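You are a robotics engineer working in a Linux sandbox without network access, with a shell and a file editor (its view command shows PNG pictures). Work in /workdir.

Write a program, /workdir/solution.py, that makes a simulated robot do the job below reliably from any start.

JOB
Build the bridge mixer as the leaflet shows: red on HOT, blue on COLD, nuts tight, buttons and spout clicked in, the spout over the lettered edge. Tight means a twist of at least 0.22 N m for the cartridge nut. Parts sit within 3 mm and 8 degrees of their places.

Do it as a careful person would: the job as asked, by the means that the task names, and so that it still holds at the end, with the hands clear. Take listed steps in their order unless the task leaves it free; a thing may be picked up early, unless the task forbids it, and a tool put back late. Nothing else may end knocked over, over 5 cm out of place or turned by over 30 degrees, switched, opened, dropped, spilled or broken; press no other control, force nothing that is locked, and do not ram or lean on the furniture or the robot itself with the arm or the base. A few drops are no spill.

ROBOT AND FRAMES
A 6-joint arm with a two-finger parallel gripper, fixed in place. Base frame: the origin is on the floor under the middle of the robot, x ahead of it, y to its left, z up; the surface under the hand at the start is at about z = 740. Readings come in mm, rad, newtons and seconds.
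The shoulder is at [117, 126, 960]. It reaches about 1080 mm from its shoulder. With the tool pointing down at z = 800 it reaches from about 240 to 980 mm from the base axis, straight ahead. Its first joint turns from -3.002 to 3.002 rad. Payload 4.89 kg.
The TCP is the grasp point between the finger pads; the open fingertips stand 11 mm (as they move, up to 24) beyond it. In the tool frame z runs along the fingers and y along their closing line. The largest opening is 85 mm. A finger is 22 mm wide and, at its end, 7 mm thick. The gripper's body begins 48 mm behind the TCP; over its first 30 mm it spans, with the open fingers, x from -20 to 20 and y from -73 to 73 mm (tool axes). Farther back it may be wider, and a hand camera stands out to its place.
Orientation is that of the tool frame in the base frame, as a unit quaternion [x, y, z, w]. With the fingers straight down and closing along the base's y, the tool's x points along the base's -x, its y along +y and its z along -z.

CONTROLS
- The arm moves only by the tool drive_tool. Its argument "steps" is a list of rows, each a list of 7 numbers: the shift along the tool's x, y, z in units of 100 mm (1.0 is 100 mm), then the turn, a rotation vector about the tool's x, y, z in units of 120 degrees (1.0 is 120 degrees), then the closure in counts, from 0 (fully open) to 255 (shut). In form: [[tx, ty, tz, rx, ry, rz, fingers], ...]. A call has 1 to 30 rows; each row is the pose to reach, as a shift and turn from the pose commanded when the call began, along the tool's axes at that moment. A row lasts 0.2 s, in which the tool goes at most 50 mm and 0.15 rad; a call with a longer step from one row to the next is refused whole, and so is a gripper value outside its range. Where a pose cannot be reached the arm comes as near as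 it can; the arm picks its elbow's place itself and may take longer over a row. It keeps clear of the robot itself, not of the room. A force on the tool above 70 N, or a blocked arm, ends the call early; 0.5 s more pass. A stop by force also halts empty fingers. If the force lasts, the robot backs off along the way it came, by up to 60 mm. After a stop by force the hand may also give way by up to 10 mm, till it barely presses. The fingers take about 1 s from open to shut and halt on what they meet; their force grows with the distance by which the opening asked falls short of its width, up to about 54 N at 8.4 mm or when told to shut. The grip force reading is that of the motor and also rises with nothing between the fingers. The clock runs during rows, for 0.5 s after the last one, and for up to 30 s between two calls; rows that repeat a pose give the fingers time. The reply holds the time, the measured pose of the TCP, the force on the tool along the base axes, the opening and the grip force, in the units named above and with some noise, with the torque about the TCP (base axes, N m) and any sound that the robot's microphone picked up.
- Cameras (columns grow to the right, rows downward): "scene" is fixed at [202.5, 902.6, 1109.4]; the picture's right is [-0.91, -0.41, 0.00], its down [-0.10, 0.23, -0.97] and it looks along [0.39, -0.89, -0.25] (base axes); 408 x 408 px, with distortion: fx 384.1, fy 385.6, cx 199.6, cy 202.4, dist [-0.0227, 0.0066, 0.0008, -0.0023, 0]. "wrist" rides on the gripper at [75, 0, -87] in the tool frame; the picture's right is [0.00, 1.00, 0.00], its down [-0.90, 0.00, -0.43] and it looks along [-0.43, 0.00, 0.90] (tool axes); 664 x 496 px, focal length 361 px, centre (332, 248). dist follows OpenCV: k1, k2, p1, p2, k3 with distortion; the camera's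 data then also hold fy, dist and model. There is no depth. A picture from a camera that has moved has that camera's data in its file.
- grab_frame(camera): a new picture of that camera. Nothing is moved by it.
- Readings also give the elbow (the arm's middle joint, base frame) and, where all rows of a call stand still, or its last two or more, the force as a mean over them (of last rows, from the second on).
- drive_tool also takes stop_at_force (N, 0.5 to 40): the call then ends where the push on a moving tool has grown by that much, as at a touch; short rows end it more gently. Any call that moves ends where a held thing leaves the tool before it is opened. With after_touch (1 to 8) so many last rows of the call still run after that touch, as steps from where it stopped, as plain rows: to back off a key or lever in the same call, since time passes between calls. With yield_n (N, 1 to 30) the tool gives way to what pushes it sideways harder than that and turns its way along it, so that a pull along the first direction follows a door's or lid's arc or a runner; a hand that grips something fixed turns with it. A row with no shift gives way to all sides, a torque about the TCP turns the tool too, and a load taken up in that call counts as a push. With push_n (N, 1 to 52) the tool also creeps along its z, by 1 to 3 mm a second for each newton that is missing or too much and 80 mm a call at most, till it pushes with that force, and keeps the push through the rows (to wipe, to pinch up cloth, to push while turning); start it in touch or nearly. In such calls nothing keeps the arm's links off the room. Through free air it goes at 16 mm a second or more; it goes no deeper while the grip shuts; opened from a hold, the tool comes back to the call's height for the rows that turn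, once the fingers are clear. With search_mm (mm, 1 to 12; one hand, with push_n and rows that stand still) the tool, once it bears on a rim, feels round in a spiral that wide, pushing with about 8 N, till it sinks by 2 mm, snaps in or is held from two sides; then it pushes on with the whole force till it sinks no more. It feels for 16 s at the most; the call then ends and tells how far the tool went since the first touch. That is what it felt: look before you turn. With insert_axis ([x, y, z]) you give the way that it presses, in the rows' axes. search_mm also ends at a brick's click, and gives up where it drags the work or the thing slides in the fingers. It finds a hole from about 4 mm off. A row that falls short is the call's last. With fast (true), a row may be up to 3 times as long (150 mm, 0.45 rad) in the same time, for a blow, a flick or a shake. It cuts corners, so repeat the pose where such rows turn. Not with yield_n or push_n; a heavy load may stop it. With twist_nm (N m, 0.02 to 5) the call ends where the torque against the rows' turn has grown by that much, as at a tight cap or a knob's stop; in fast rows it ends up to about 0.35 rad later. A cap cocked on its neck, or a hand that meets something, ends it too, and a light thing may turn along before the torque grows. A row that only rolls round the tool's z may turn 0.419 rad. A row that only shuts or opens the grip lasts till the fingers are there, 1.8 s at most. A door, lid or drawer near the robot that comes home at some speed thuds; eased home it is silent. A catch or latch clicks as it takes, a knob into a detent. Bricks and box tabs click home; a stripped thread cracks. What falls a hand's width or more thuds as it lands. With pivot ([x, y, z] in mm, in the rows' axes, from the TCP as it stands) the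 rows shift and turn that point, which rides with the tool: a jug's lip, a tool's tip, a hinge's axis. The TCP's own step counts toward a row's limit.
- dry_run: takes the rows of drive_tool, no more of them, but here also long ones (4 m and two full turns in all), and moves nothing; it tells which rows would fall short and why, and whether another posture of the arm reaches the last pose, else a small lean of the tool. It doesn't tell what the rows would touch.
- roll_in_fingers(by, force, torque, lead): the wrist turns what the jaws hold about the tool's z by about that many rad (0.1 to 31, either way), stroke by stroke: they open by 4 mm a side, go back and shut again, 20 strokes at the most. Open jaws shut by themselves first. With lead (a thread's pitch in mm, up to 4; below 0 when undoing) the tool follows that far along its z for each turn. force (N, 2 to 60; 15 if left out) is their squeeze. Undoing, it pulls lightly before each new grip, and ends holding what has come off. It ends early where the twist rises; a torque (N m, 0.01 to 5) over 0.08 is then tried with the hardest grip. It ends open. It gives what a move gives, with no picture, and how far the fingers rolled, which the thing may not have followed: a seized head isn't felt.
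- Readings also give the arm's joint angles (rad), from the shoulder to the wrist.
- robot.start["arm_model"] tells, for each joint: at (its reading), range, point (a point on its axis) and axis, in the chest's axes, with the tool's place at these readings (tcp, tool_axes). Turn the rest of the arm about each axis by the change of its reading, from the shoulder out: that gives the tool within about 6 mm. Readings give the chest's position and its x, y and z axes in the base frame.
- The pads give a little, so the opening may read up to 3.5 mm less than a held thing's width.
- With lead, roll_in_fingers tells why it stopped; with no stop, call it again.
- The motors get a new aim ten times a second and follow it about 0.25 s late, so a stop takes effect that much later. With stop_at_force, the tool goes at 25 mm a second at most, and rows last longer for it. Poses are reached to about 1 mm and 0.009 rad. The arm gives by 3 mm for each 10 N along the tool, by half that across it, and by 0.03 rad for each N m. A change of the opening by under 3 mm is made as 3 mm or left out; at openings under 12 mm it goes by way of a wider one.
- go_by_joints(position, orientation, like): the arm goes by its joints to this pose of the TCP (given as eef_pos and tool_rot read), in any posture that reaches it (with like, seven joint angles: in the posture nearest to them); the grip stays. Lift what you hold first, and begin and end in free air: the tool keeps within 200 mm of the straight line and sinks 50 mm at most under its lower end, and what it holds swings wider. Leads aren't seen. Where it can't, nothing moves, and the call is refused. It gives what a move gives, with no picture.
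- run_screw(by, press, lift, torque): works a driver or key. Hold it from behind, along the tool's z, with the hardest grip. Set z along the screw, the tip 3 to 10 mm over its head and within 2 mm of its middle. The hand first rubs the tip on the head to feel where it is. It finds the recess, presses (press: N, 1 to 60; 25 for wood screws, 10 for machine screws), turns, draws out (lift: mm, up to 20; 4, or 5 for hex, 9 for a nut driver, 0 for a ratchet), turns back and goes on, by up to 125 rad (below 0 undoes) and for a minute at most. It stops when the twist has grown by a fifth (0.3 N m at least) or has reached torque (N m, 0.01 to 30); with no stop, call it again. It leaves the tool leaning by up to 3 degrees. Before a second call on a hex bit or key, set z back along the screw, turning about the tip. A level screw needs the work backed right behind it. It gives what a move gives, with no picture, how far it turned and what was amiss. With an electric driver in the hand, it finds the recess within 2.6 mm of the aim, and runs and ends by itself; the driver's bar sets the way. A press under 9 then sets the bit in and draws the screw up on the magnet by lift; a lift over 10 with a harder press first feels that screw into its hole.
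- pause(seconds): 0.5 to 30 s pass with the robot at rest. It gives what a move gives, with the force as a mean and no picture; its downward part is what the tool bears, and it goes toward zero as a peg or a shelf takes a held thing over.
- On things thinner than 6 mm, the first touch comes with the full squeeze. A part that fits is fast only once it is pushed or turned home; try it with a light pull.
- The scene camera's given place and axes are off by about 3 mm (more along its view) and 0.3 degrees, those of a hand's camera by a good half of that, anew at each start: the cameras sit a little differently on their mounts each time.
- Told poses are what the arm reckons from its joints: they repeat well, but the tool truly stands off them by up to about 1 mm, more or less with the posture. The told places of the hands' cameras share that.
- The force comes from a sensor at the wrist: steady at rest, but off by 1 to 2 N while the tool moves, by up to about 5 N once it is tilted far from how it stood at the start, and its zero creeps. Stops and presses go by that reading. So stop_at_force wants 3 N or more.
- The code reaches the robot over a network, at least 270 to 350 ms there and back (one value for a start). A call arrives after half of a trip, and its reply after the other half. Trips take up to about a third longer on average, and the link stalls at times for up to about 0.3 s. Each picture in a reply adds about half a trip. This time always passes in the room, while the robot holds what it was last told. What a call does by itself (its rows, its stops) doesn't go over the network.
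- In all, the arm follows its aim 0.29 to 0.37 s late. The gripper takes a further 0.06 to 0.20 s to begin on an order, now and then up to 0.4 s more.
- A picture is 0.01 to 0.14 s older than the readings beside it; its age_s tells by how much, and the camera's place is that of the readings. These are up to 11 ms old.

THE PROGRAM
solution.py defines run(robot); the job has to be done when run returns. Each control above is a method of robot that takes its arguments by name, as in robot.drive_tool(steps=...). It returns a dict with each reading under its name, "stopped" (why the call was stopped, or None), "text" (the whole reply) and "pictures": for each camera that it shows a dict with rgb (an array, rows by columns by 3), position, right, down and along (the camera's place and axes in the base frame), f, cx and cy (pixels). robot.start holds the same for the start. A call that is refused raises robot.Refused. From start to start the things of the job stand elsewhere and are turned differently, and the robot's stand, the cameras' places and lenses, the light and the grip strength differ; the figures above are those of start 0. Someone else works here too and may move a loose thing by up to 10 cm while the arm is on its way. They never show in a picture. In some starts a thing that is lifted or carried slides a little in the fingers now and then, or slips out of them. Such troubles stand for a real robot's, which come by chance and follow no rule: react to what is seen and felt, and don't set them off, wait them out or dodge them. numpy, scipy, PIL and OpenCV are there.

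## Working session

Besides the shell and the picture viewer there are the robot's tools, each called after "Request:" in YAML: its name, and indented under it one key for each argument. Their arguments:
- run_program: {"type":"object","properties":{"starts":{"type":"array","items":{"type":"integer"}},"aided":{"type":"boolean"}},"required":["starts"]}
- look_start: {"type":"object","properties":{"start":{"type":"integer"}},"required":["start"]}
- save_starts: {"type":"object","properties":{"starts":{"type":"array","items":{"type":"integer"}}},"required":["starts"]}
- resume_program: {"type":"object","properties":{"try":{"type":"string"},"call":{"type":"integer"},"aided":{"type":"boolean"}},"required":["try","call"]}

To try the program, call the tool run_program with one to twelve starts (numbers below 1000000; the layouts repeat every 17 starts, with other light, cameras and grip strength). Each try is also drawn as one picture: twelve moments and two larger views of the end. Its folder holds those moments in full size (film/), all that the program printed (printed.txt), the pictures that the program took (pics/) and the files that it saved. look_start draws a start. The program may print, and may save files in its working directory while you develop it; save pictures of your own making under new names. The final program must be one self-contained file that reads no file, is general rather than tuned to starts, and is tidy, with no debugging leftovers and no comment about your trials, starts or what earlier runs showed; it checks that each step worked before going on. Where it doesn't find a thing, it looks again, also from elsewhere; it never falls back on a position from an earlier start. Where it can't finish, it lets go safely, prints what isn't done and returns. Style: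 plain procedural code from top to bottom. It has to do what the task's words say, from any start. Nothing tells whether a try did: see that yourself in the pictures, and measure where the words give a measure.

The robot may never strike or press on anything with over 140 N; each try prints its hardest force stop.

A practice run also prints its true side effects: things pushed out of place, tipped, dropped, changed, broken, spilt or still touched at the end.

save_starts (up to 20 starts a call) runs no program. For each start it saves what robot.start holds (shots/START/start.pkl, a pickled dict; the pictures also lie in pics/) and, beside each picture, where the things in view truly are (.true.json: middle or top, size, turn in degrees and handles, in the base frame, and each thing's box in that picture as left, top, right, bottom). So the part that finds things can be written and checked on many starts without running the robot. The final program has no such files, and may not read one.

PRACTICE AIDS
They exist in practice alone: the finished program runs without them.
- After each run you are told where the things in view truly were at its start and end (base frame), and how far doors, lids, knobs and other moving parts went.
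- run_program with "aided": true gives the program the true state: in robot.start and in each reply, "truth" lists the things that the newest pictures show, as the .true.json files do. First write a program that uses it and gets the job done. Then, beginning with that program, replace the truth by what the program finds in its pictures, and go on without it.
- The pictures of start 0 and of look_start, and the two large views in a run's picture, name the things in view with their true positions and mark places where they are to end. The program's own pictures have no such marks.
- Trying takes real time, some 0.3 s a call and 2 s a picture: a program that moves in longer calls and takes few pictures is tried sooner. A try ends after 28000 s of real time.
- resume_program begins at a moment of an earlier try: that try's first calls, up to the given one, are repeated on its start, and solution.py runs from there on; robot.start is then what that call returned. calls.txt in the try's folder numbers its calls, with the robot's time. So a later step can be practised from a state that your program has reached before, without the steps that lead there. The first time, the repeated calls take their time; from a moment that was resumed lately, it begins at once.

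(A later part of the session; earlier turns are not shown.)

Request:
run_program:
  starts: [60,34,36,37,38,40,42,44]
  aided: true

```text
start 60: the program ran to its end; ended at 1337 s after 467 calls; force stops 0; side effects: none; picture: runs/024_start60/film.png
truly, at the start (base frame, mm): red cartridge middle [670.0, -296.0, 787.0], turned 151.0 degrees; tap shroud middle [693.0, 364.0, 769.0], turned 84.0 degrees; cross handle middle [771.0, 365.0, 761.0], turned -74.0 degrees; blue cartridge middle [885.0, -16.0, 787.0], turned -127.0 degrees; tap shroud middle [932.0, 126.0, 769.0], turned 62.0 degrees; cross handle middle [785.0, -255.0, 761.0], turned -60.0 degrees; flow limiter middle [908.0, -241.0, 760.0], turned -176.0 degrees; spout ring middle [848.0, 406.0, 748.0], turned 111.0 degrees; lift rod middle [935.0, -165.0, 793.0], turned -90.0 degrees; cartridge nut middle [617.0, 184.0, 748.0], turned -101.0 degrees; red button middle [920.0, 39.0, 758.0], turned 100.0 degrees; cartridge nut middle [636.0, -156.0, 755.0], turned 168.0 degrees; blue button middle [826.0, 247.0, 758.0], turned 35.0 degrees; swan-neck spout middle [1014.0, 311.0, 759.0], turned 134.0 degrees
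truly, at the end (base frame, mm): tap shroud middle [760.0, -42.0, 827.0], turned 83.0 degrees; cross handle middle [760.0, 114.0, 855.0], turned -90.0 degrees; tap shroud middle [760.0, 113.0, 827.0], turned 85.0 degrees; cross handle middle [760.0, -43.0, 855.0], turned -90.0 degrees; flow limiter middle [760.0, 35.0, 792.0], turned -142.0 degrees; spout ring middle [794.0, 67.0, 782.0], turned -49.0 degrees; lift rod middle [935.0, -165.0, 793.0], turned -90.0 degrees; red button middle [760.0, 113.0, 871.0], turned 91.0 degrees; blue button middle [760.0, -43.0, 871.0], turned -11.0 degrees; swan-neck spout middle [1014.0, 311.0, 759.0], turned 134.0 degrees; mixer base middle [760.0, 35.0, 789.0], turned -90.0 degrees; mixer board middle [810.0, 35.0, 758.0], turned -90.0 degrees; mixer leaflet middle [1085.0, 35.0, 873.0], turned -90.0 degrees
forced drop shroud
shroud: it slipped out
forced drop handle
handle: it slipped out
blue button: the grasp missed
forced drop ring
ring: it slipped out
ring: it cannot be grasped where it is
ring: it cannot be grasped where it is
ring: it cannot be grasped where it is
ring: it cannot be grasped where it is
ring: it cannot be grasped where it is
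ring: it cannot be grasped where it is
ring: it cannot be grasped where it is
ring: it cannot be grasped where it is
ring: it cannot be grasped where it is
ring: it cannot be grasped where it is
ring: it cannot be grasped where it is
ring: it cannot be grasped where it is
Not done: ring, lift rod, spout

start 34: the program ran to its end; ended at 2151 s after 971 calls; force stops 0; side effects: none; picture: runs/024_start34/film.png
truly, at the start (base frame, mm): red cartridge middle [442.0, -368.0, 753.0], turned -77.0 degrees; tap shroud middle [569.0, 367.0, 757.0], turned 4.0 degrees; cross handle middle [627.0, 250.0, 761.0], turned 105.0 degrees; blue cartridge middle [696.0, 7.0, 787.0], turned -145.0 degrees; tap shroud middle [738.0, -139.0, 769.0], turned 14.0 degrees; cross handle middle [631.0, -322.0, 761.0], turned 50.0 degrees; flow limiter middle [807.0, -318.0, 760.0], turned 23.0 degrees; spout ring middle [783.0, 235.0, 760.0], turned -14.0 degrees; lift rod middle [785.0, -215.0, 793.0], turned -90.0 degrees; cartridge nut middle [474.0, 194.0, 748.0], turned 165.0 degrees; red button middle [735.0, -45.0, 758.0], turned 96.0 degrees; cartridge nut middle [462.0, -165.0, 748.0], turned -135.0 degrees; blue button middle [788.0, 186.0, 758.0], turned 124.0 degrees; swan-neck spout middle [786.0, 366.0, 757.0], turned 63.0 degrees; mixer base middle [610.0, -15.0, 789.0], turned -90.0 degrees; mixer board middle [660.0, -15.0, 758.0], turned -90.0 degrees
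truly, at the end (base frame, mm): tap shroud middle [610.0, -93.0, 827.0], turned -80.0 degrees; cross handle middle [610.0, -93.0, 855.0], turned -90.0 degrees; tap shroud middle [611.0, 63.0, 827.0], turned 59.0 degrees; cross handle middle [610.0, 63.0, 855.0], turned 90.0 degrees; spout ring middle [611.0, -15.0, 818.0], turned 8.0 degrees; lift rod middle [644.0, -15.0, 815.0], turned -90.0 degrees; red button middle [610.0, 63.0, 871.0], turned 103.0 degrees; blue button middle [610.0, -93.0, 871.0], turned 22.0 degrees; swan-neck spout middle [573.0, -15.0, 870.0], turned -90.0 degrees; mixer base middle [610.0, -15.0, 789.0], turned -90.0 degrees; mixer board middle [660.0, -15.0, 758.0], turned -90.0 degrees; mixer leaflet middle [939.0, -41.0, 873.0], turned -88.0 degrees
red cartridge: stopped in row 5: the held thing left the tool; the commanded pose is now the measured one
red cartridge: stopped in row 10: the held thing left the tool; the commanded pose is now the measured one
forced drop blue cartridge
blue cartridge: it slipped out
forced drop nut
nut: it slipped out
forced drop handle
handle: it slipped out
handle: it is not to be seen
forced drop handle
handle: it slipped out
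forced drop red button
red button: it slipped out
red button: it does not go in
red button: it does not sit in its place
blue button: it has been moved
forced drop blue button
blue button: it slipped out
forced drop limiter
limiter: it slipped out
The mixer is built.

start 36: the program ran to its end; ended at 1126 s after 545 calls; force stops 0; side effects: none; picture: runs/024_start36/film.png
truly, at the start (base frame, mm): red cartridge middle [556.0, -80.0, 787.0], turned 149.0 degrees; tap shroud middle [571.0, 498.0, 763.0], turned -21.0 degrees; cross handle middle [705.0, 508.0, 749.0], turned -125.0 degrees; blue cartridge middle [744.0, 120.0, 787.0], turned 103.0 degrees; tap shroud middle [830.0, 72.0, 769.0], turned -13.0 degrees; cross handle middle [831.0, -124.0, 761.0], turned 154.0 degrees; flow limiter middle [772.0, -196.0, 760.0], turned -91.0 degrees; spout ring middle [762.0, 384.0, 760.0], turned -107.0 degrees; lift rod middle [835.0, -65.0, 793.0], turned -90.0 degrees; cartridge nut middle [559.0, 359.0, 760.0], turned 95.0 degrees; cartridge nut middle [526.0, 11.0, 748.0], turned -63.0 degrees; blue button middle [826.0, 306.0, 758.0], turned 71.0 degrees; swan-neck spout middle [829.0, 517.0, 757.0], turned 67.0 degrees
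truly, at the end (base frame, mm): tap shroud middle [660.0, 58.0, 827.0], turned -2.0 degrees; cross handle middle [661.0, 214.0, 855.0], turned -180.0 degrees; tap shroud middle [661.0, 214.0, 827.0], turned -6.0 degrees; cross handle middle [660.0, 57.0, 855.0], turned -180.0 degrees; spout ring middle [660.0, 135.0, 818.0], turned -77.0 degrees; lift rod middle [694.0, 135.0, 815.0], turned -99.0 degrees; red button middle [660.0, 213.0, 871.0], turned 118.0 degrees; blue button middle [660.0, 57.0, 871.0], turned -1.0 degrees; swan-neck spout middle [624.0, 136.0, 870.0], turned -91.0 degrees; mixer base middle [660.0, 135.0, 789.0], turned -90.0 degrees; mixer board middle [710.0, 135.0, 758.0], turned -90.0 degrees; mixer leaflet middle [985.0, 126.0, 873.0], turned -90.0 degrees
forced drop red cartridge
red cartridge: it slipped out
forced drop nut
nut: it slipped out
nut: it did not come up
nut: stopped in row 7: the held thing left the tool; the commanded pose is now the measured one
forced drop shroud
shroud: it slipped out
forced drop lift rod
lift rod: it slipped out
The mixer is built.

start 37: the program ran to its end; ended at 930 s after 433 calls; force stops 0; side effects: none; picture: runs/024_start37/film.png
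truly, at the start (base frame, mm): red cartridge middle [633.0, -262.0, 775.0], turned 55.0 degrees; tap shroud middle [715.0, 472.0, 757.0], turned -93.0 degrees; cross handle middle [780.0, 331.0, 761.0], turned -69.0 degrees; blue cartridge middle [953.0, 69.0, 787.0], turned -118.0 degrees; tap shroud middle [932.0, -66.0, 769.0], turned -86.0 degrees; cross handle middle [965.0, -192.0, 761.0], turned -128.0 degrees; flow limiter middle [888.0, -231.0, 760.0], turned 31.0 degrees; spout ring middle [889.0, 344.0, 760.0], turned -65.0 degrees; lift rod middle [935.0, -115.0, 793.0], turned -90.0 degrees; cartridge nut middle [664.0, 313.0, 760.0], turned -178.0 degrees; red button middle [849.0, 214.0, 758.0], turned -170.0 degrees; cartridge nut middle [721.0, -150.0, 760.0], turned -73.0 degrees; blue button middle [885.0, 52.0, 758.0], turned -152.0 degrees; swan-neck spout middle [803.0, 442.0, 761.0], turned 96.0 degrees
truly, at the end (base frame, mm): tap shroud middle [760.0, 6.0, 827.0], turned -76.0 degrees; cross handle middle [760.0, 163.0, 855.0], turned -90.0 degrees; tap shroud middle [759.0, 163.0, 827.0], turned -42.0 degrees; cross handle middle [760.0, 7.0, 855.0], turned -180.0 degrees; spout ring middle [760.0, 85.0, 818.0], turned -39.0 degrees; lift rod middle [794.0, 85.0, 815.0], turned -90.0 degrees; red button middle [760.0, 163.0, 871.0], turned -133.0 degrees; blue button middle [760.0, 7.0, 871.0], turned -151.0 degrees; swan-neck spout middle [724.0, 86.0, 870.0], turned -91.0 degrees; mixer base middle [760.0, 85.0, 789.0], turned -90.0 degrees; mixer board middle [810.0, 85.0, 758.0], turned -90.0 degrees; mixer leaflet middle [1095.0, 82.0, 873.0], turned -90.0 degrees
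forced drop nut
nut: it slipped out
nut: it did not come up
forced drop shroud
shroud: it slipped out
The mixer is built.

start 38: the program ran to its end; ended at 1320 s after 651 calls; force stops 0; side effects: none; picture: runs/024_start38/film.png
truly, at the start (base frame, mm): red cartridge middle [627.0, -178.0, 787.0], turned -100.0 degrees; tap shroud middle [581.0, 252.0, 769.0], turned -80.0 degrees; cross handle middle [684.0, 357.0, 749.0], turned 3.0 degrees; blue cartridge middle [781.0, -19.0, 787.0], turned 129.0 degrees; tap shroud middle [758.0, -221.0, 769.0], turned -167.0 degrees; cross handle middle [800.0, -369.0, 752.0], turned 36.0 degrees; flow limiter middle [708.0, -281.0, 760.0], turned -166.0 degrees; spout ring middle [747.0, 334.0, 756.0], turned 73.0 degrees; lift rod middle [835.0, -215.0, 793.0], turned -90.0 degrees; cartridge nut middle [537.0, 150.0, 755.0], turned 89.0 degrees; red button middle [838.0, 105.0, 758.0], turned 0.0 degrees; cartridge nut middle [512.0, -221.0, 748.0], turned -67.0 degrees; blue button middle [751.0, 148.0, 758.0], turned -105.0 degrees; swan-neck spout middle [829.0, 348.0, 760.0], turned 100.0 degrees
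truly, at the end (base frame, mm): tap shroud middle [660.0, 63.0, 827.0], turned -77.0 degrees; cross handle middle [660.0, 63.0, 855.0], turned 0.0 degrees; tap shroud middle [660.0, -93.0, 827.0], turned -141.0 degrees; cross handle middle [660.0, -93.0, 855.0], turned -89.0 degrees; flow limiter middle [660.0, -16.0, 792.0], turned -146.0 degrees; spout ring middle [747.0, 335.0, 756.0], turned 73.0 degrees; lift rod middle [835.0, -215.0, 793.0], turned -90.0 degrees; red button middle [660.0, 63.0, 871.0], turned -1.0 degrees; blue button middle [660.0, -93.0, 871.0], turned 71.0 degrees; swan-neck spout middle [830.0, 346.0, 760.0], turned 98.0 degrees; mixer base middle [660.0, -15.0, 789.0], turned -90.0 degrees; mixer board middle [710.0, -15.0, 758.0], turned -90.0 degrees; mixer leaflet middle [995.0, -7.0, 873.0], turned -91.0 degrees
forced drop red cartridge
red cartridge: it slipped out
forced drop nut
nut: it slipped out
nut: it did not come up
forced drop shroud
shroud: it slipped out
handle: it slipped out
forced drop handle
handle: it slipped out
forced drop blue button
blue button: it slipped out
ring: the grasp missed
ring: the grasp missed
ring: it is not to be seen
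ring: it has been moved
ring: there is no place to look from
ring: there is no place to look from
ring: there is no place to look from
ring: there is no place to look from
ring: there is no place to look from
ring: there is no place to look from
ring: there is no place to look from
ring: there is no place to look from
ring: there is no place to look from
Not done: ring, lift rod, spout

start 40: the program ran to its end; ended at 1510 s after 710 calls; force stops 0; side effects: none; picture: runs/024_start40/film.png
truly, at the start (base frame, mm): red cartridge middle [619.0, -270.0, 787.0], turned 23.0 degrees; tap shroud middle [544.0, 387.0, 763.0], turned -16.0 degrees; cross handle middle [685.0, 347.0, 761.0], turned 24.0 degrees; blue cartridge middle [748.0, 54.0, 787.0], turned 159.0 degrees; tap shroud middle [773.0, -153.0, 769.0], turned -16.0 degrees; cross handle middle [698.0, -281.0, 761.0], turned 174.0 degrees; flow limiter middle [814.0, -237.0, 760.0], turned -18.0 degrees; spout ring middle [780.0, 263.0, 760.0], turned 171.0 degrees; lift rod middle [835.0, -165.0, 793.0], turned -90.0 degrees; cartridge nut middle [530.0, 253.0, 757.0], turned -95.0 degrees; red button middle [798.0, 1.0, 758.0], turned 77.0 degrees; cartridge nut middle [590.0, -220.0, 760.0], turned -81.0 degrees; blue button middle [822.0, 175.0, 758.0], turned -16.0 degrees; swan-neck spout middle [865.0, 356.0, 758.0], turned 25.0 degrees
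truly, at the end (base frame, mm): tap shroud middle [659.0, -43.0, 827.0], turned 33.0 degrees; cross handle middle [660.0, 113.0, 855.0], turned 0.0 degrees; tap shroud middle [660.0, 112.0, 827.0], turned 6.0 degrees; cross handle middle [660.0, -43.0, 855.0], turned -179.0 degrees; flow limiter middle [660.0, 35.0, 792.0], turned -45.0 degrees; spout ring middle [636.0, 5.0, 792.0], turned 86.0 degrees; lift rod middle [835.0, -165.0, 793.0], turned -90.0 degrees; red button middle [660.0, 113.0, 871.0], turned 73.0 degrees; blue button middle [660.0, -43.0, 871.0], turned -65.0 degrees; swan-neck spout middle [865.0, 356.0, 758.0], turned 25.0 degrees; mixer base middle [660.0, 35.0, 789.0], turned -90.0 degrees; mixer board middle [710.0, 35.0, 758.0], turned -90.0 degrees; mixer leaflet middle [991.0, 0.0, 873.0], turned -88.0 degrees
forced drop shroud
shroud: it slipped out
forced drop ring
ring: it slipped out
ring: it is not to be seen
ring: it has been moved
ring: it is not to be seen
ring: it is not to be seen
ring: it is not to be seen
ring: it is not to be seen
ring: test: too many surveys
ring: test: too many surveys
ring: test: too many surveys
ring: test: too many surveys
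ring: test: too many surveys
ring: test: too many surveys
Not done: ring, lift rod, spout

start 42: the program ran to its end; ended at 1179 s after 569 calls; force stops 0; side effects: none; picture: runs/024_start42/film.png
truly, at the start (base frame, mm): red cartridge middle [626.0, -83.0, 787.0], turned -84.0 degrees; tap shroud middle [589.0, 409.0, 764.0], turned -83.0 degrees; cross handle middle [723.0, 397.0, 761.0], turned -160.0 degrees; blue cartridge middle [879.0, 199.0, 787.0], turned 60.0 degrees; tap shroud middle [815.0, 70.0, 769.0], turned 97.0 degrees; cross handle middle [780.0, -208.0, 761.0], turned 176.0 degrees; flow limiter middle [908.0, -198.0, 760.0], turned -174.0 degrees; spout ring middle [835.0, 387.0, 760.0], turned -99.0 degrees; lift rod middle [885.0, -115.0, 793.0], turned -90.0 degrees; cartridge nut middle [563.0, 244.0, 748.0], turned 131.0 degrees; red button middle [804.0, 175.0, 758.0], turned 118.0 degrees; cartridge nut middle [589.0, -149.0, 755.0], turned -120.0 degrees; swan-neck spout middle [903.0, 440.0, 758.0], turned -132.0 degrees
truly, at the end (base frame, mm): tap shroud middle [710.0, 8.0, 827.0], turned -88.0 degrees; cross handle middle [710.0, 164.0, 855.0], turned 180.0 degrees; tap shroud middle [710.0, 163.0, 827.0], turned 100.0 degrees; cross handle middle [710.0, 8.0, 855.0], turned 90.0 degrees; spout ring middle [710.0, 85.0, 818.0], turned -49.0 degrees; lift rod middle [744.0, 85.0, 815.0], turned -90.0 degrees; red button middle [710.0, 163.0, 871.0], turned 139.0 degrees; blue button middle [710.0, 7.0, 871.0], turned 16.0 degrees; swan-neck spout middle [674.0, 85.0, 870.0], turned -90.0 degrees; mixer base middle [710.0, 85.0, 789.0], turned -90.0 degrees; mixer board middle [760.0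, 85.0, 758.0], turned -90.0 degrees; mixer leaflet middle [1045.0, 106.0, 873.0], turned -90.0 degrees
forced drop blue cartridge
blue cartridge: it slipped out
nut: the grasp missed
forced drop blue button
blue button: it slipped out
forced drop limiter
limiter: it slipped out
spout: stopped in row 19: the held thing left the tool; the commanded pose is now the measured one
The mixer is built.

start 44: the program ran to its end; ended at 1435 s after 669 calls; force stops 0; side effects: none; picture: runs/024_start44/film.png
truly, at the start (base frame, mm): red cartridge middle [644.0, -101.0, 787.0], turned 9.0 degrees; tap shroud middle [574.0, 362.0, 769.0], turned -57.0 degrees; cross handle middle [724.0, 345.0, 761.0], turned -109.0 degrees; blue cartridge middle [772.0, 206.0, 787.0], turned -140.0 degrees; tap shroud middle [769.0, -33.0, 769.0], turned 177.0 degrees; cross handle middle [813.0, -198.0, 761.0], turned 178.0 degrees; flow limiter middle [888.0, -160.0, 748.0], turned -91.0 degrees; spout ring middle [787.0, 433.0, 756.0], turned -28.0 degrees; lift rod middle [835.0, -115.0, 793.0], turned -90.0 degrees; cartridge nut middle [504.0, 309.0, 748.0], turned -33.0 degrees; red button middle [801.0, 30.0, 758.0], turned -156.0 degrees; cartridge nut middle [596.0, -263.0, 756.0], turned 122.0 degrees; blue button middle [801.0, 308.0, 758.0], turned -5.0 degrees; swan-neck spout middle [671.0, 456.0, 760.0], turned 90.0 degrees
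truly, at the end (base frame, mm): tap shroud middle [660.0, 163.0, 827.0], turned -68.0 degrees; cross handle middle [660.0, 163.0, 855.0], turned -180.0 degrees; tap shroud middle [660.0, 7.0, 827.0], turned 179.0 degrees; cross handle middle [660.0, 7.0, 855.0], turned 90.0 degrees; flow limiter middle [661.0, 83.0, 830.0], turned -173.0 degrees; spout ring middle [660.0, 79.0, 827.0], turned -49.0 degrees; lift rod middle [835.0, -115.0, 793.0], turned -90.0 degrees; red button middle [660.0, 163.0, 871.0], turned 139.0 degrees; blue button middle [660.0, 7.0, 871.0], turned -35.0 degrees; swan-neck spout middle [671.0, 456.0, 760.0], turned 90.0 degrees; mixer base middle [660.0, 85.0, 789.0], turned -90.0 degrees; mixer board middle [710.0, 85.0, 758.0], turned -90.0 degrees; mixer leaflet middle [985.0, 85.0, 873.0], turned -90.0 degrees
forced drop red cartridge
red cartridge: it slipped out
red cartridge: it slipped out
red button: it slipped out
forced drop blue button
blue button: it slipped out
forced drop limiter
limiter: it slipped out
forced drop ring
ring: it slipped out
ring: it is not to be seen
ring: it is not to be seen
ring: there is no place to look from
ring: there is no place to look from
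ring: there is no place to look from
ring: there is no place to look from
ring: there is no place to look from
ring: there is no place to look from
ring: there is no place to look from
ring: there is no place to look from
ring: there is no place to look from
ring: there is no place to look from
Not done: ring, lift rod, spout
```

```bash
cd /workdir && ls && wc -l dev/p*.py && ls runs 2>/dev/null | tail -12; cat dev/lg.sh
```

```text
bak
dev
pics
runs
shots
solution.py
start0
  271 dev/p1_models.py
  224 dev/p2_vision.py
  233 dev/p2b_search.py
  135 dev/p3_arm.py
  287 dev/p4_plan.py
  254 dev/p5_look.py
  474 dev/p6_work.py
   27 dev/pl.py
   23 dev/pl2.py
   20 dev/pl3.py
 1948 total
023_start63
023_start64
023_start65
023_start66
024_start34
024_start36
024_start37
024_start38
024_start40
024_start42
024_start44
024_start60
#!/bin/bash
grep -v " KEY " runs/$1/log.txt | sed -E 's/stopped in row ([0-9]+): the force on the tool changed.*/F\1/; s/stopped in row ([0-9]+): the torque grew.*/T\1/; s/; the commanded pose.*//' | cut -c1-200
```

```bash
cd /workdir && cat dev/p3_arm.py dev/p4_plan.py
```

```text
# ---------------------------------------------------------------- the arm

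DOWN = np.diag([-1.0, 1.0, -1.0])
CAMERA = pose((75, 0, -87), turn(Y, -0.4437) @ turn(Z, np.pi / 2))
UPPER_ARM, FOREARM, SIDE_STEP, WRIST_STEP, HAND_LENGTH = 425.0, 392.2, 134.0, 100.0, 242.0
ROLL_LIMIT, OPEN, SHUT, FULL_WIDTH = 2.95, 0, 255, 85.3

arm = SimpleNamespace()


def start_arm(robot):
    arm.robot, arm.grip, arm.mount_error, arm.clicked = robot, OPEN, pose(), False
    arm.shoulder = np.array(robot.start["chest position"], float) + robot.start["arm_model"]["point"][0]
    take_reading(robot.start)
    arm.aim = arm.tool


def take_reading(reply):
    arm.reply = reply
    arm.tool = pose(reply["eef_pos"], Rotation.from_quat(reply["tool_rot"]).as_matrix())
    arm.width, arm.roll = reply["grip_width"], reply["joint angles"][-1]
    arm.force = np.array(reply["contact_force"], float)
    arm.clicked |= any(sound in str(reply.get("heard")) for sound in ("snap", "click"))


def posture(tool):
    """Reach to spare, first and last joint angle, and the places of the wrist's joints and the elbow."""
    wrist = tool[:3, 3] - HAND_LENGTH * tool[:3, 2] - arm.shoulder
    radius = max(np.hypot(wrist[0], wrist[1]), SIDE_STEP + 1)
    heading = np.arctan2(wrist[1], wrist[0]) - np.arcsin(SIDE_STEP / radius)
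    ahead, left = turn(Z, heading)[:, :2].T
    link = np.cross(tool[:3, 2], left)
    inner = wrist - WRIST_STEP * unit(link)
    end = inner - SIDE_STEP * left
    length = np.linalg.norm(end)
    rise = np.arctan2(end[2], end @ ahead) + np.arccos(
        np.clip((UPPER_ARM ** 2 + length ** 2 - FOREARM ** 2) / (2 * UPPER_ARM * length), -1, 1))
    elbow = UPPER_ARM * (np.cos(rise) * ahead + np.sin(rise) * Z)
    spare = min(UPPER_ARM + FOREARM - 6 - length, length - 230, radius - 270, 500 * (np.linalg.norm(link) - 0.4))
    roll = np.arctan2(left @ tool[:3, 0], left @ tool[:3, 1])
    return SimpleNamespace(spare=spare, heading=heading, roll=roll,
                           joints=arm.shoulder + np.array([wrist, inner, end, elbow]))


def within_reach(tool, margin=0):
    stance = posture(tool)
    return stance.spare > margin and abs(stance.roll) < ROLL_LIMIT


def drawn_in(tool):
    """The pose, drawn toward the shoulder as far as is needed to reach it."""
    inward = unit((arm.shoulder - tool[:3, 3]) * [1, 1, 0])
    far = np.linalg.norm((tool[:3, 3] - arm.shoulder)[:2]) > 600
    for distance in range(0, 200, 10):
        moved = shifted(tool, inward * distance * (1 if far else -1))
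        if posture(moved).spare > 2:
            return moved
    return tool


def lean_and_yaw(rotation):
    lean = swing(-Z, rotation[:, 2])
    return rotvec(lean), rotvec(lean.T @ rotation @ DOWN)[2]


def between(start, end, step=45.0, angle=0.135):
    """Poses along the straight way, turning the way round that the last joint allows."""
    (lean0, yaw0), (lean1, yaw1) = lean_and_yaw(start[:3, :3]), lean_and_yaw(end[:3, :3])
    first, last = posture(start), posture(end)
    by_joints = last.heading - first.heading - last.roll + first.roll
    yaw = yaw1 - yaw0 + 2 * np.pi * np.round((by_joints - yaw1 + yaw0) / (2 * np.pi))
    shift = end[:3, 3] - start[:3, 3]
    count = int(np.ceil(max(np.linalg.norm(shift) / step, (abs(yaw) + np.linalg.norm(lean1 - lean0)) / angle, 1e-3)))
    return [pose(start[:3, 3] + s * shift, turn(lean0 + s * (lean1 - lean0), 1) @ turn(Z, yaw0 + s * yaw) @ DOWN)
            for s in np.arange(1, count + 1) / count]


def drive(poses, **options):
    """Send poses as rows, and keep track of the pose that is commanded. Returns why it stopped, or None."""
    for first in range(0, len(poses), 30):
        batch = poses[first:first + 30]
        steps = [np.linalg.inv(arm.aim) @ p for p in batch]
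        rows = [[*map(float, s[:3, 3] / 100), *map(float, rotvec(s[:3, :3]) / np.radians(120)), arm.grip] for s in steps]
        take_reading(arm.robot.drive_tool(steps=rows, **options))
        note_reply(options)
        along = arm.tool[:3, 2]
        eased = shifted(arm.tool, -0.15 * (arm.force + along * (along @ arm.force)) * (np.linalg.norm(arm.force) > 5))
        shift, twist = apart(eased, batch[-1])
        arm.aim = eased if arm.reply["stopped"] or "push_n" in options or shift > 2.5 or twist > 0.02 else batch[-1]
        if arm.reply["stopped"]:
            return arm.reply["stopped"]
    return None


def go(*stops, brisk=False, **options):
    """Move through these poses in straight lines. Returns why it stopped, or None."""
    poses = []
    for start, end in zip((arm.aim, *stops), stops):
        leg = between(start, end, 70, 0.3) if brisk else between(start, end)
        if brisk:
            leg[-1:] = between([start, *leg][-2], end, 35, 0.15)
        poses += leg + [end] * (len(leg) > 1)
    return drive(poses, **options, **({"fast": True} if brisk else {}))


def closure(width):
    return int(np.clip(round(3 * (FULL_WIDTH - width)), OPEN, SHUT))


def set_grip(counts):
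    arm.grip = counts
    drive([arm.aim])


def look():
    """Take a picture with the hand at rest in free air, which also tells just where the hand has settled."""
    reply = arm.robot.grab_frame(camera="wrist")
    picture = reply["pictures"]["wrist"]
    arm.aim = arm.tool = told_camera(picture) @ np.linalg.inv(CAMERA)
    for item in scene.held:
        item.where = arm.tool @ item.in_hand
    note_picture(picture, reply)
    return make_view(picture, arm.tool, arm.width, arm.mount_error)


def backed(tool, distance):
    return shifted(tool, -distance * tool[:3, 2])


def viewpoint(target, distance, pixel, rotation):
    """The tool pose from which the target shows this far off the picture's middle, in focal lengths."""
    ray = rotation @ CAMERA[:3, :3] @ unit(np.array([*pixel, 1.0]))
    return pose(target - distance * ray - rotation @ CAMERA[:3, 3], rotation)


# ---------------------------------------------------------------- keeping clear

CAMERA_BOXES = np.array([((35, -20, -126), (104, 20, -76)), ((-60, -24, -120), (-30, 24, -76))], float)
CORNERS = grid((0, 1), (0, 1), (0, 1))
PLENTY = 20.0


def surface(item):
    return apply(item.where, np.vstack([item.model.skin[:, :3], item.model.edges[:, :3]]))


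def surroundings(skip=None):
    """Points on everything that the hand could meet, apart from the part in it."""
    rim = np.array(block((*BOARD_HALF, 1), (0, 0, 0))["edges"])[:, :3]
    things = [item for item in scene.fixed + scene.fitted + scene.loose if item is not skip]
    return cKDTree(np.vstack([apply(scene.base, rim[rim[:, 2] > 0.5] + (BOARD_X, 0, -1)), *map(surface, things)]))


def solid_hand(width, back=0):
    """The hand's boxes, drawn out backward to cover the way that it comes in."""
    boxes = np.vstack([hand_boxes(width), CAMERA_BOXES])
    boxes[:, 0, 2] -= back
    return boxes


def hand_corners(tool, boxes):
    return apply(tool, (boxes[:, :1] + CORNERS * (boxes[:, 1:] - boxes[:, :1])).reshape(-1, 3))


def distance_to(points, tool, boxes):
    """The least distance from these points to the hand's boxes, up to PLENTY."""
    local = (tool[:3, :3].T @ points.T - tool[:3, :3].T @ tool[:3, 3:]).astype(np.float32)
    lows, highs = boxes[:, 0, :, None].astype(np.float32), boxes[:, 1, :, None].astype(np.float32)
    local = local.compress(((local > lows.min(0) - PLENTY) & (local < highs.max(0) + PLENTY)).all(0), 1)
    outside = np.maximum(np.maximum(lows - local, local - highs), 0)
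    return np.sqrt((outside * outside).sum(1).min(initial=PLENTY ** 2))


def floor_gap(tool, boxes):
    corners = hand_corners(tool, boxes)
    return (corners[:, 2] - floor_height(corners)).min() + 0.5


def wall_gap(points):
    """How far these points keep inside the table's back and ends, where walls may stand."""
    x, y = ((points[:, :2] - scene.base[:2, 3]) @ scene.base[:2, :2]).T
    return min(TABLE_X + TABLE_HALF[0] - x.max(), TABLE_HALF[1] - abs(y).max())


def room(tool, boxes, obstacles):
    """The least gap that the hand and the arm leave to the floor, the walls and the obstacles, up to PLENTY."""
    least = floor_gap(tool, boxes)
    if least <= 0:
        return least
    joints = np.vstack([apply(tool, (0, 0, -185)), posture(tool).joints])
    links = np.vstack([np.linspace(a, b, 5) for a, b in zip(joints, joints[1:])])
    least = min(least, obstacles.query(links, distance_upper_bound=90)[0].min() - 64, links[:, 2].min() - scene.base[2, 3] - 70)
    return min(least, wall_gap(links) - 64, wall_gap(hand_corners(tool, boxes)), distance_to(obstacles.data, tool, boxes))


def part_room(item, where, obstacles):
    return min(obstacles.query(apply(where, item.model.hull), distance_upper_bound=60)[0].min(), 60)


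def lowest(tool):
    """Height of the lowest point of the hand and of what it holds."""
    points = [hand_corners(tool, solid_hand(arm.width))] + [apply(tool @ item.in_hand, item.model.hull) for item in scene.held]
    return np.vstack(points)[:, 2].min()


def route_to(goal):
    """Stops on a clear way up, across and down to the goal; None if there is no such way."""
    obstacles, boxes, start = surroundings(), solid_hand(arm.width), arm.aim
    home = pose(apply(scene.base, (-140, 0, 0)), DOWN)

    def raised(tool, height):
        return drawn_in(shifted(tool, Z * max(0, height - lowest(tool))))

    def clear(first, last, margin, carried):
        return all(posture(tool).spare > -3 and room(tool, boxes, obstacles) > margin
                   and all(part_room(item, tool @ item.in_hand, obstacles) > margin for item in carried)
                   for tool in between(first, last, 20, 0.2))
    for height in scene.base[2, 3] + np.array([88, 115, 145, 180, 230, 290]):
        for detour in ([], [home]):
            stops = [raised(tool, height) for tool in (start, *detour, goal)]
            if (all(clear(a, b, 10, scene.held) for a, b in zip(stops, stops[1:]))
                    and clear(start, stops[0], 0.5, []) and clear(stops[-1], goal, 1, scene.held)):
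                return stops + [goal]
    return None


# ---------------------------------------------------------------- choosing a grasp

SQUARE, TWO_WAYS = np.arange(4) * np.pi / 2, np.array([0, np.pi])


def hold(width, tips, end, flats=None, frame=pose(), pitch=135):
    """A stretch of a part that can be pinched.

    It has a width, heights for the fingertips, a height at which it ends, the turns of its flats if it is not round,
    and the most slant of the hand to it in degrees.
    """
    return SimpleNamespace(width=width, tips=tips, end=end, flats=flats, frame=frame, pitch=pitch)


def disc_holds(radius, height, tips, dome=0.0):
    """The holds of a squat round part: round its side from above and from below, and by its two faces."""
    faces = pose((-radius, 0, height / 2), swing(Z, X))
    return (hold(2 * radius, tips, height - dome), hold(2 * radius, tips, height, frame=pose(height * Z, turn(X, np.pi))),
            *(hold(height, (3,), 2 * radius, TWO_WAYS + np.pi / 2, pose(rotation=turn(Z, way)) @ faces) for way in SQUARE))


def outline_holds(item):
    """Holds across a part's outline just as it lies, for when none of its own holds is free."""
    for heading in (turn(Z, way) for way in span(0, np.pi, np.pi / 18)):
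        points = apply(item.where, item.model.hull) @ heading
        low, high = points.min(0), points.max(0)
        frame = np.linalg.inv(item.where) @ pose(heading @ [*(low + high)[:2] / 2, low[2]], heading)
        if high[1] - low[1] < 66:
            yield hold(high[1] - low[1], (2, 5), high[2] - low[2], TWO_WAYS, frame, pitch=65)


def part(*holds, top, seat, release=None, turns=24, pitch=16, push=6, slack=2.5):
    """How a kind of part is handled. The first hold serves to fit it, the others only to move it.

    top, seat, release: heights over the board of what it goes onto, of its foot in the end, and when it is let go.
    turns: in how many turns about its axis it fits. pitch: the most slant of the hand to that axis, in degrees.
    push, slack: the force at which lowering it stops, and how far short of its release that may happen.
    """
    return SimpleNamespace(holds=holds, top=top, seat=seat, release=release or seat, turns=turns, pitch=pitch, push=push,
                           slack=slack)


STEM_TOP = 118.0
CARTRIDGE = part(hold(8, (49,), 63.6, SQUARE), hold(14.6, (31,), 45.5), top=NECK, seat=48, turns=4, push=20)
BUTTON = part(*disc_holds(10.5, 13, (2.5,), dome=2.4), top=STEM_TOP, seat=112.5, push=12)
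PARTS = {
    "red cartridge": CARTRIDGE,
    "blue cartridge": CARTRIDGE,
    "nut": part(*disc_holds(17, 16.2, (3, 6)), top=STEM_TOP, seat=63, release=67.5),
    "shroud": part(hold(42, (6, 3, 11), 22), top=STEM_TOP, seat=58),
    "handle": part(hold(36, (3, 5.5), 9.5, SQUARE + np.pi / 4, pitch=16), hold(58, (3, 5.5), 9.5, SQUARE),
                   *(hold(12, (14,), 29, frame=pose(9 * Z, swing(Z, way))) for way in (X, Y, -X, -Y)),
                   top=STEM_TOP, seat=94, turns=4, pitch=8),
    "red button": BUTTON,
    "blue button": BUTTON,
    "limiter": part(*disc_holds(9, 16.6, (8.5, 2.5)), top=NECK, seat=31.5, release=67.5),
    "ring": part(*disc_holds(17.8, 16, (4, 7)), top=NECK, seat=58),
    "lift rod": part(hold(13.8, (68,), 81), hold(6, (38, 20), 62), top=GUIDE_TOP, seat=PLATE, pitch=76, slack=7),
    "spout": part(hold(17.7, (54, 42, 66, 30), 95), hold(20.8, (59,), 76.5, frame=pose(-2 * BEND * X)),
                  *(hold(19.5, (-11,), 11, frame=on_bend(a) @ pose(-0.9 * X)) for a in np.radians([40, 75, 110, 135, 160])),
                  top=NECK, seat=NECK - COLLAR, release=NECK - COLLAR + 2, turns=1, pitch=76, push=10, slack=4),
}
TALL, REVERSIBLE = ("lift rod", "spout"), ("handle", "limiter", "ring")
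BACK_OFF, HOVER, SPARE_OPENINGS = 45.0, 20.0, (16, 10, 6)
HEADINGS = [turn(Z, k * np.pi / 6) for k in range(12)]


def grasps(item, plan):
    """Ways to pinch a part, the cheapest first: each has a tool pose in the part's frame, a width and a cost."""
    kind, direct, found = PARTS[item.name], plan == "fit", []
    for number, stretch in enumerate(outline_holds(item) if plan == "shift" else kind.holds[:1] if direct else kind.holds):
        up = (item.where @ stretch.frame)[2, :3]
        level = np.arctan2(up[1], up[0]) if up[2] < 0.995 else -np.arctan2(item.where[1, 0], item.where[0, 0])
        ways = level + np.arange(24) * np.pi / 12 if stretch.flats is None else stretch.flats
        for way, pitch in grid(ways, np.radians(np.arange(-135, 136, 7.5))):
            if abs(pitch) > np.radians(kind.pitch if direct else stretch.pitch) or abs(up @ (-np.sin(way), np.cos(way), 0)) > 0.65:
                continue
            about = turn(Z, way)
            rotation = about @ turn(Y, pitch) @ DOWN
            lean = np.arccos(np.clip(-up @ rotation[:, 2], -1, 1))
            for (rank, low), past in product(enumerate(stretch.tips), (11, 8.5, 6.5, 4, 2.5)):
                across, height = past - 11 * abs(np.cos(pitch)), low + 11 * abs(np.sin(pitch))
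                if lean < 1.15 and max(low, height - across * min(abs(np.tan(pitch)), 10)) < stretch.end - 3.5:
                    tip = about @ (-np.copysign(across, pitch), 0, height)
                    cost = ((5 if direct else 2) * abs(pitch) + 2 * lean + 3 * abs(up @ rotation[:, 1])
                            + 0.7 * rank + (11 - past) / 2 + min(number, 2) * (plan != "shift"))
                    tool = stretch.frame @ pose(tip - finger_reach(stretch.width) * rotation[:, 2], rotation)
                    found.append(SimpleNamespace(tool=tool, width=stretch.width, cost=cost))
    return sorted(found, key=lambda grasp: grasp.cost)


def pick_cost(item, grasp, skin, obstacles, margin):
    """How awkward a grasp is to take, and the opening to come in with; None if it cannot be taken."""
    tool = item.where @ grasp.tool
    if not all(within_reach(near, 2) for near in (tool, shifted(tool, 35 * Z), backed(tool, BACK_OFF))):
        return None
    shut = room(tool, solid_hand(grasp.width), obstacles)
    if shut < margin or distance_to(skin, tool, solid_hand(grasp.width + 3.6)) <= 0:
        return None
    pads_lie_flat = distance_to(skin, tool, solid_hand(grasp.width + 0.8)) > 0
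    failures = sum(shift < 12 and twist < 0.3 for shift, twist in (apart(tool, other) for other in scene.missed))
    if failures > 1:
        return None
    awkward = abs(posture(tool).roll) / 6 + (0 if pads_lie_flat else 3) + 3 * failures
    for spare in SPARE_OPENINGS:
        boxes = solid_hand(grasp.width + spare, BACK_OFF)
        gap_left = min(room(tool, boxes, obstacles), 2 * distance_to(skin, tool, boxes))
        if gap_left > margin:
            return awkward + 8 / gap_left + 3 / shut + (16 - spare) / 5, grasp.width + spare
    return None


def placing(grasp, goals, obstacles, margin, limit=np.inf):
    """The best of the sorted (cost, pose) goals at which the hand can let the part go: (cost, pose), or None."""
    best = None
    for cost, goal in goals:
        if cost + 0.5 > limit:
            break
        tool = goal @ grasp.tool
        cost += abs(posture(tool).roll) / 6
        if cost + 0.5 > limit or not all(within_reach(near, 8) for near in (tool, shifted(tool, 80 * Z), backed(tool, BACK_OFF))):
            continue
        gap_left = room(tool, solid_hand(grasp.width + 1), obstacles)
        if gap_left > margin:
            gap_left = min(room(tool, solid_hand(grasp.width + 10, BACK_OFF), obstacles),
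                           room(shifted(tool, 25 * Z), solid_hand(grasp.width), obstacles))
        if gap_left > margin and cost + 8 / gap_left < limit:
            best, limit = (cost + 8 / gap_left, goal), cost + 8 / gap_left - 0.3
    return best


def seats(item, socket):
    """The poses in which a part may be let go at its socket, as goals."""
    kind = PARTS[item.name]
    return [(0, socket @ pose(kind.release * Z, turn(Z, 2 * np.pi * k / kind.turns))) for k in range(kind.turns)]


def free_spots(item, obstacles):
    """A few level, roomy spots within easy reach."""
    spots = apply(scene.base, grid(np.arange(-260, 160, 20), np.arange(-320, 321, 20), (0,)))
    spots[:, 2] = floor_height(spots)
    ring = np.array(circle(item.model.radius + 12, 0))[:, :3]
    spots = spots[(floor_height(spots[:, None] + ring) == spots[:, 2:]).all(1) & (spots[:, 2] <= scene.base[2, 3])]
    gaps = obstacles.query(spots + 25 * Z)[0] - item.model.radius
    reach = np.linalg.norm((spots - arm.shoulder)[:, :2], axis=1)
    way = np.linalg.norm(spots - middle(item), axis=1)
    costs = 130 / gaps.clip(1, 80) + abs(reach - 550) / 150 + way / 400 + 5 * (way < 60) * (tilt(item.where) > 1)
    chosen = []
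    for spot in spots[np.argsort(costs)]:
        if len(chosen) < 3 and all(np.linalg.norm(spot - other) > 120 for other in chosen):
            chosen.append(spot)
    return chosen


def parking_poses(item, grasp, spots, lying=True):
    """Poses in which to set a part down so that it is easier to take, as goals: upright, or else lying within reach."""
    way, model = np.arctan2(-grasp.tool[0, 1], grasp.tool[1, 1]), item.model
    attitudes = [] if item.name in TALL else [(0, turn(Z, -way))]
    if item.name in REVERSIBLE and tilt(item.where) > 1:
        attitudes += [(0, turn(X, np.pi) @ turn(Z, -way))]
    if lying:
        attitudes += [(8 if 1 < tilt(item.where) < 2 else 30, item.where[:3, :3])]
    if lying and tilt(item.where) > 2:
        attitudes += [(4, turn(Y, np.pi / 2) @ turn(Z, spin)) for spin in (-way, np.pi - way)]
    goals = []
    for cost, attitude in attitudes:
        rest = pose([*-attitude[:2] @ model.middle, -(model.hull @ attitude[2]).min()], attitude)
        sunk = max(1.5 - hand_corners(rest @ grasp.tool, solid_hand(grasp.width + 1))[:, 2].min(), 0)
        for (rank, spot), heading in product(enumerate(spots), HEADINGS if sunk < (9 if cost else 1) else []):
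            goal = pose(spot + sunk * Z, heading) @ rest
            outward = goal[:2, 2] @ unit((spot - arm.shoulder)[:2])
            goals.append((cost + 0.5 * rank + sunk + (3 * abs(outward + 0.4) if cost else 0), goal))
    return sorted(goals, key=lambda goal: goal[0])


def choose_grasp(item, socket):
    """The best grasp, with its opening and goal: one that serves to fit the part or else to set it down better."""
    obstacles, skin, sockets = surroundings(item), surface(item), seats(item, socket)
    spots = free_spots(item, obstacles)
    plans = [*product((1.8, 0.3), ("fit",) if item.name in TALL else ("fit", "stand")), *product((1.8, 0.3), ("lay", "shift"))]
    for margin, plan in plans:
        best, least = None, np.inf
        for grasp in grasps(item, plan):
            if grasp.cost + 1.5 > least or floor_gap(item.where @ grasp.tool, solid_hand(grasp.width)) < margin:
                continue
            goals = sockets if plan == "fit" else parking_poses(item, grasp, spots, plan != "stand")
            taking = goals and grasp.cost + goals[0][0] + 1.5 < least and pick_cost(item, grasp, skin, obstacles, margin)
            leaving = taking and placing(grasp, goals, obstacles, 1.2, least - grasp.cost - taking[0])
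            if leaving:
                best, least = grasp, grasp.cost + taking[0] + leaving[0]
                best.opening, best.goal, best.plan = taking[1], leaving[1], plan
        if best:
            return best
    return None
```

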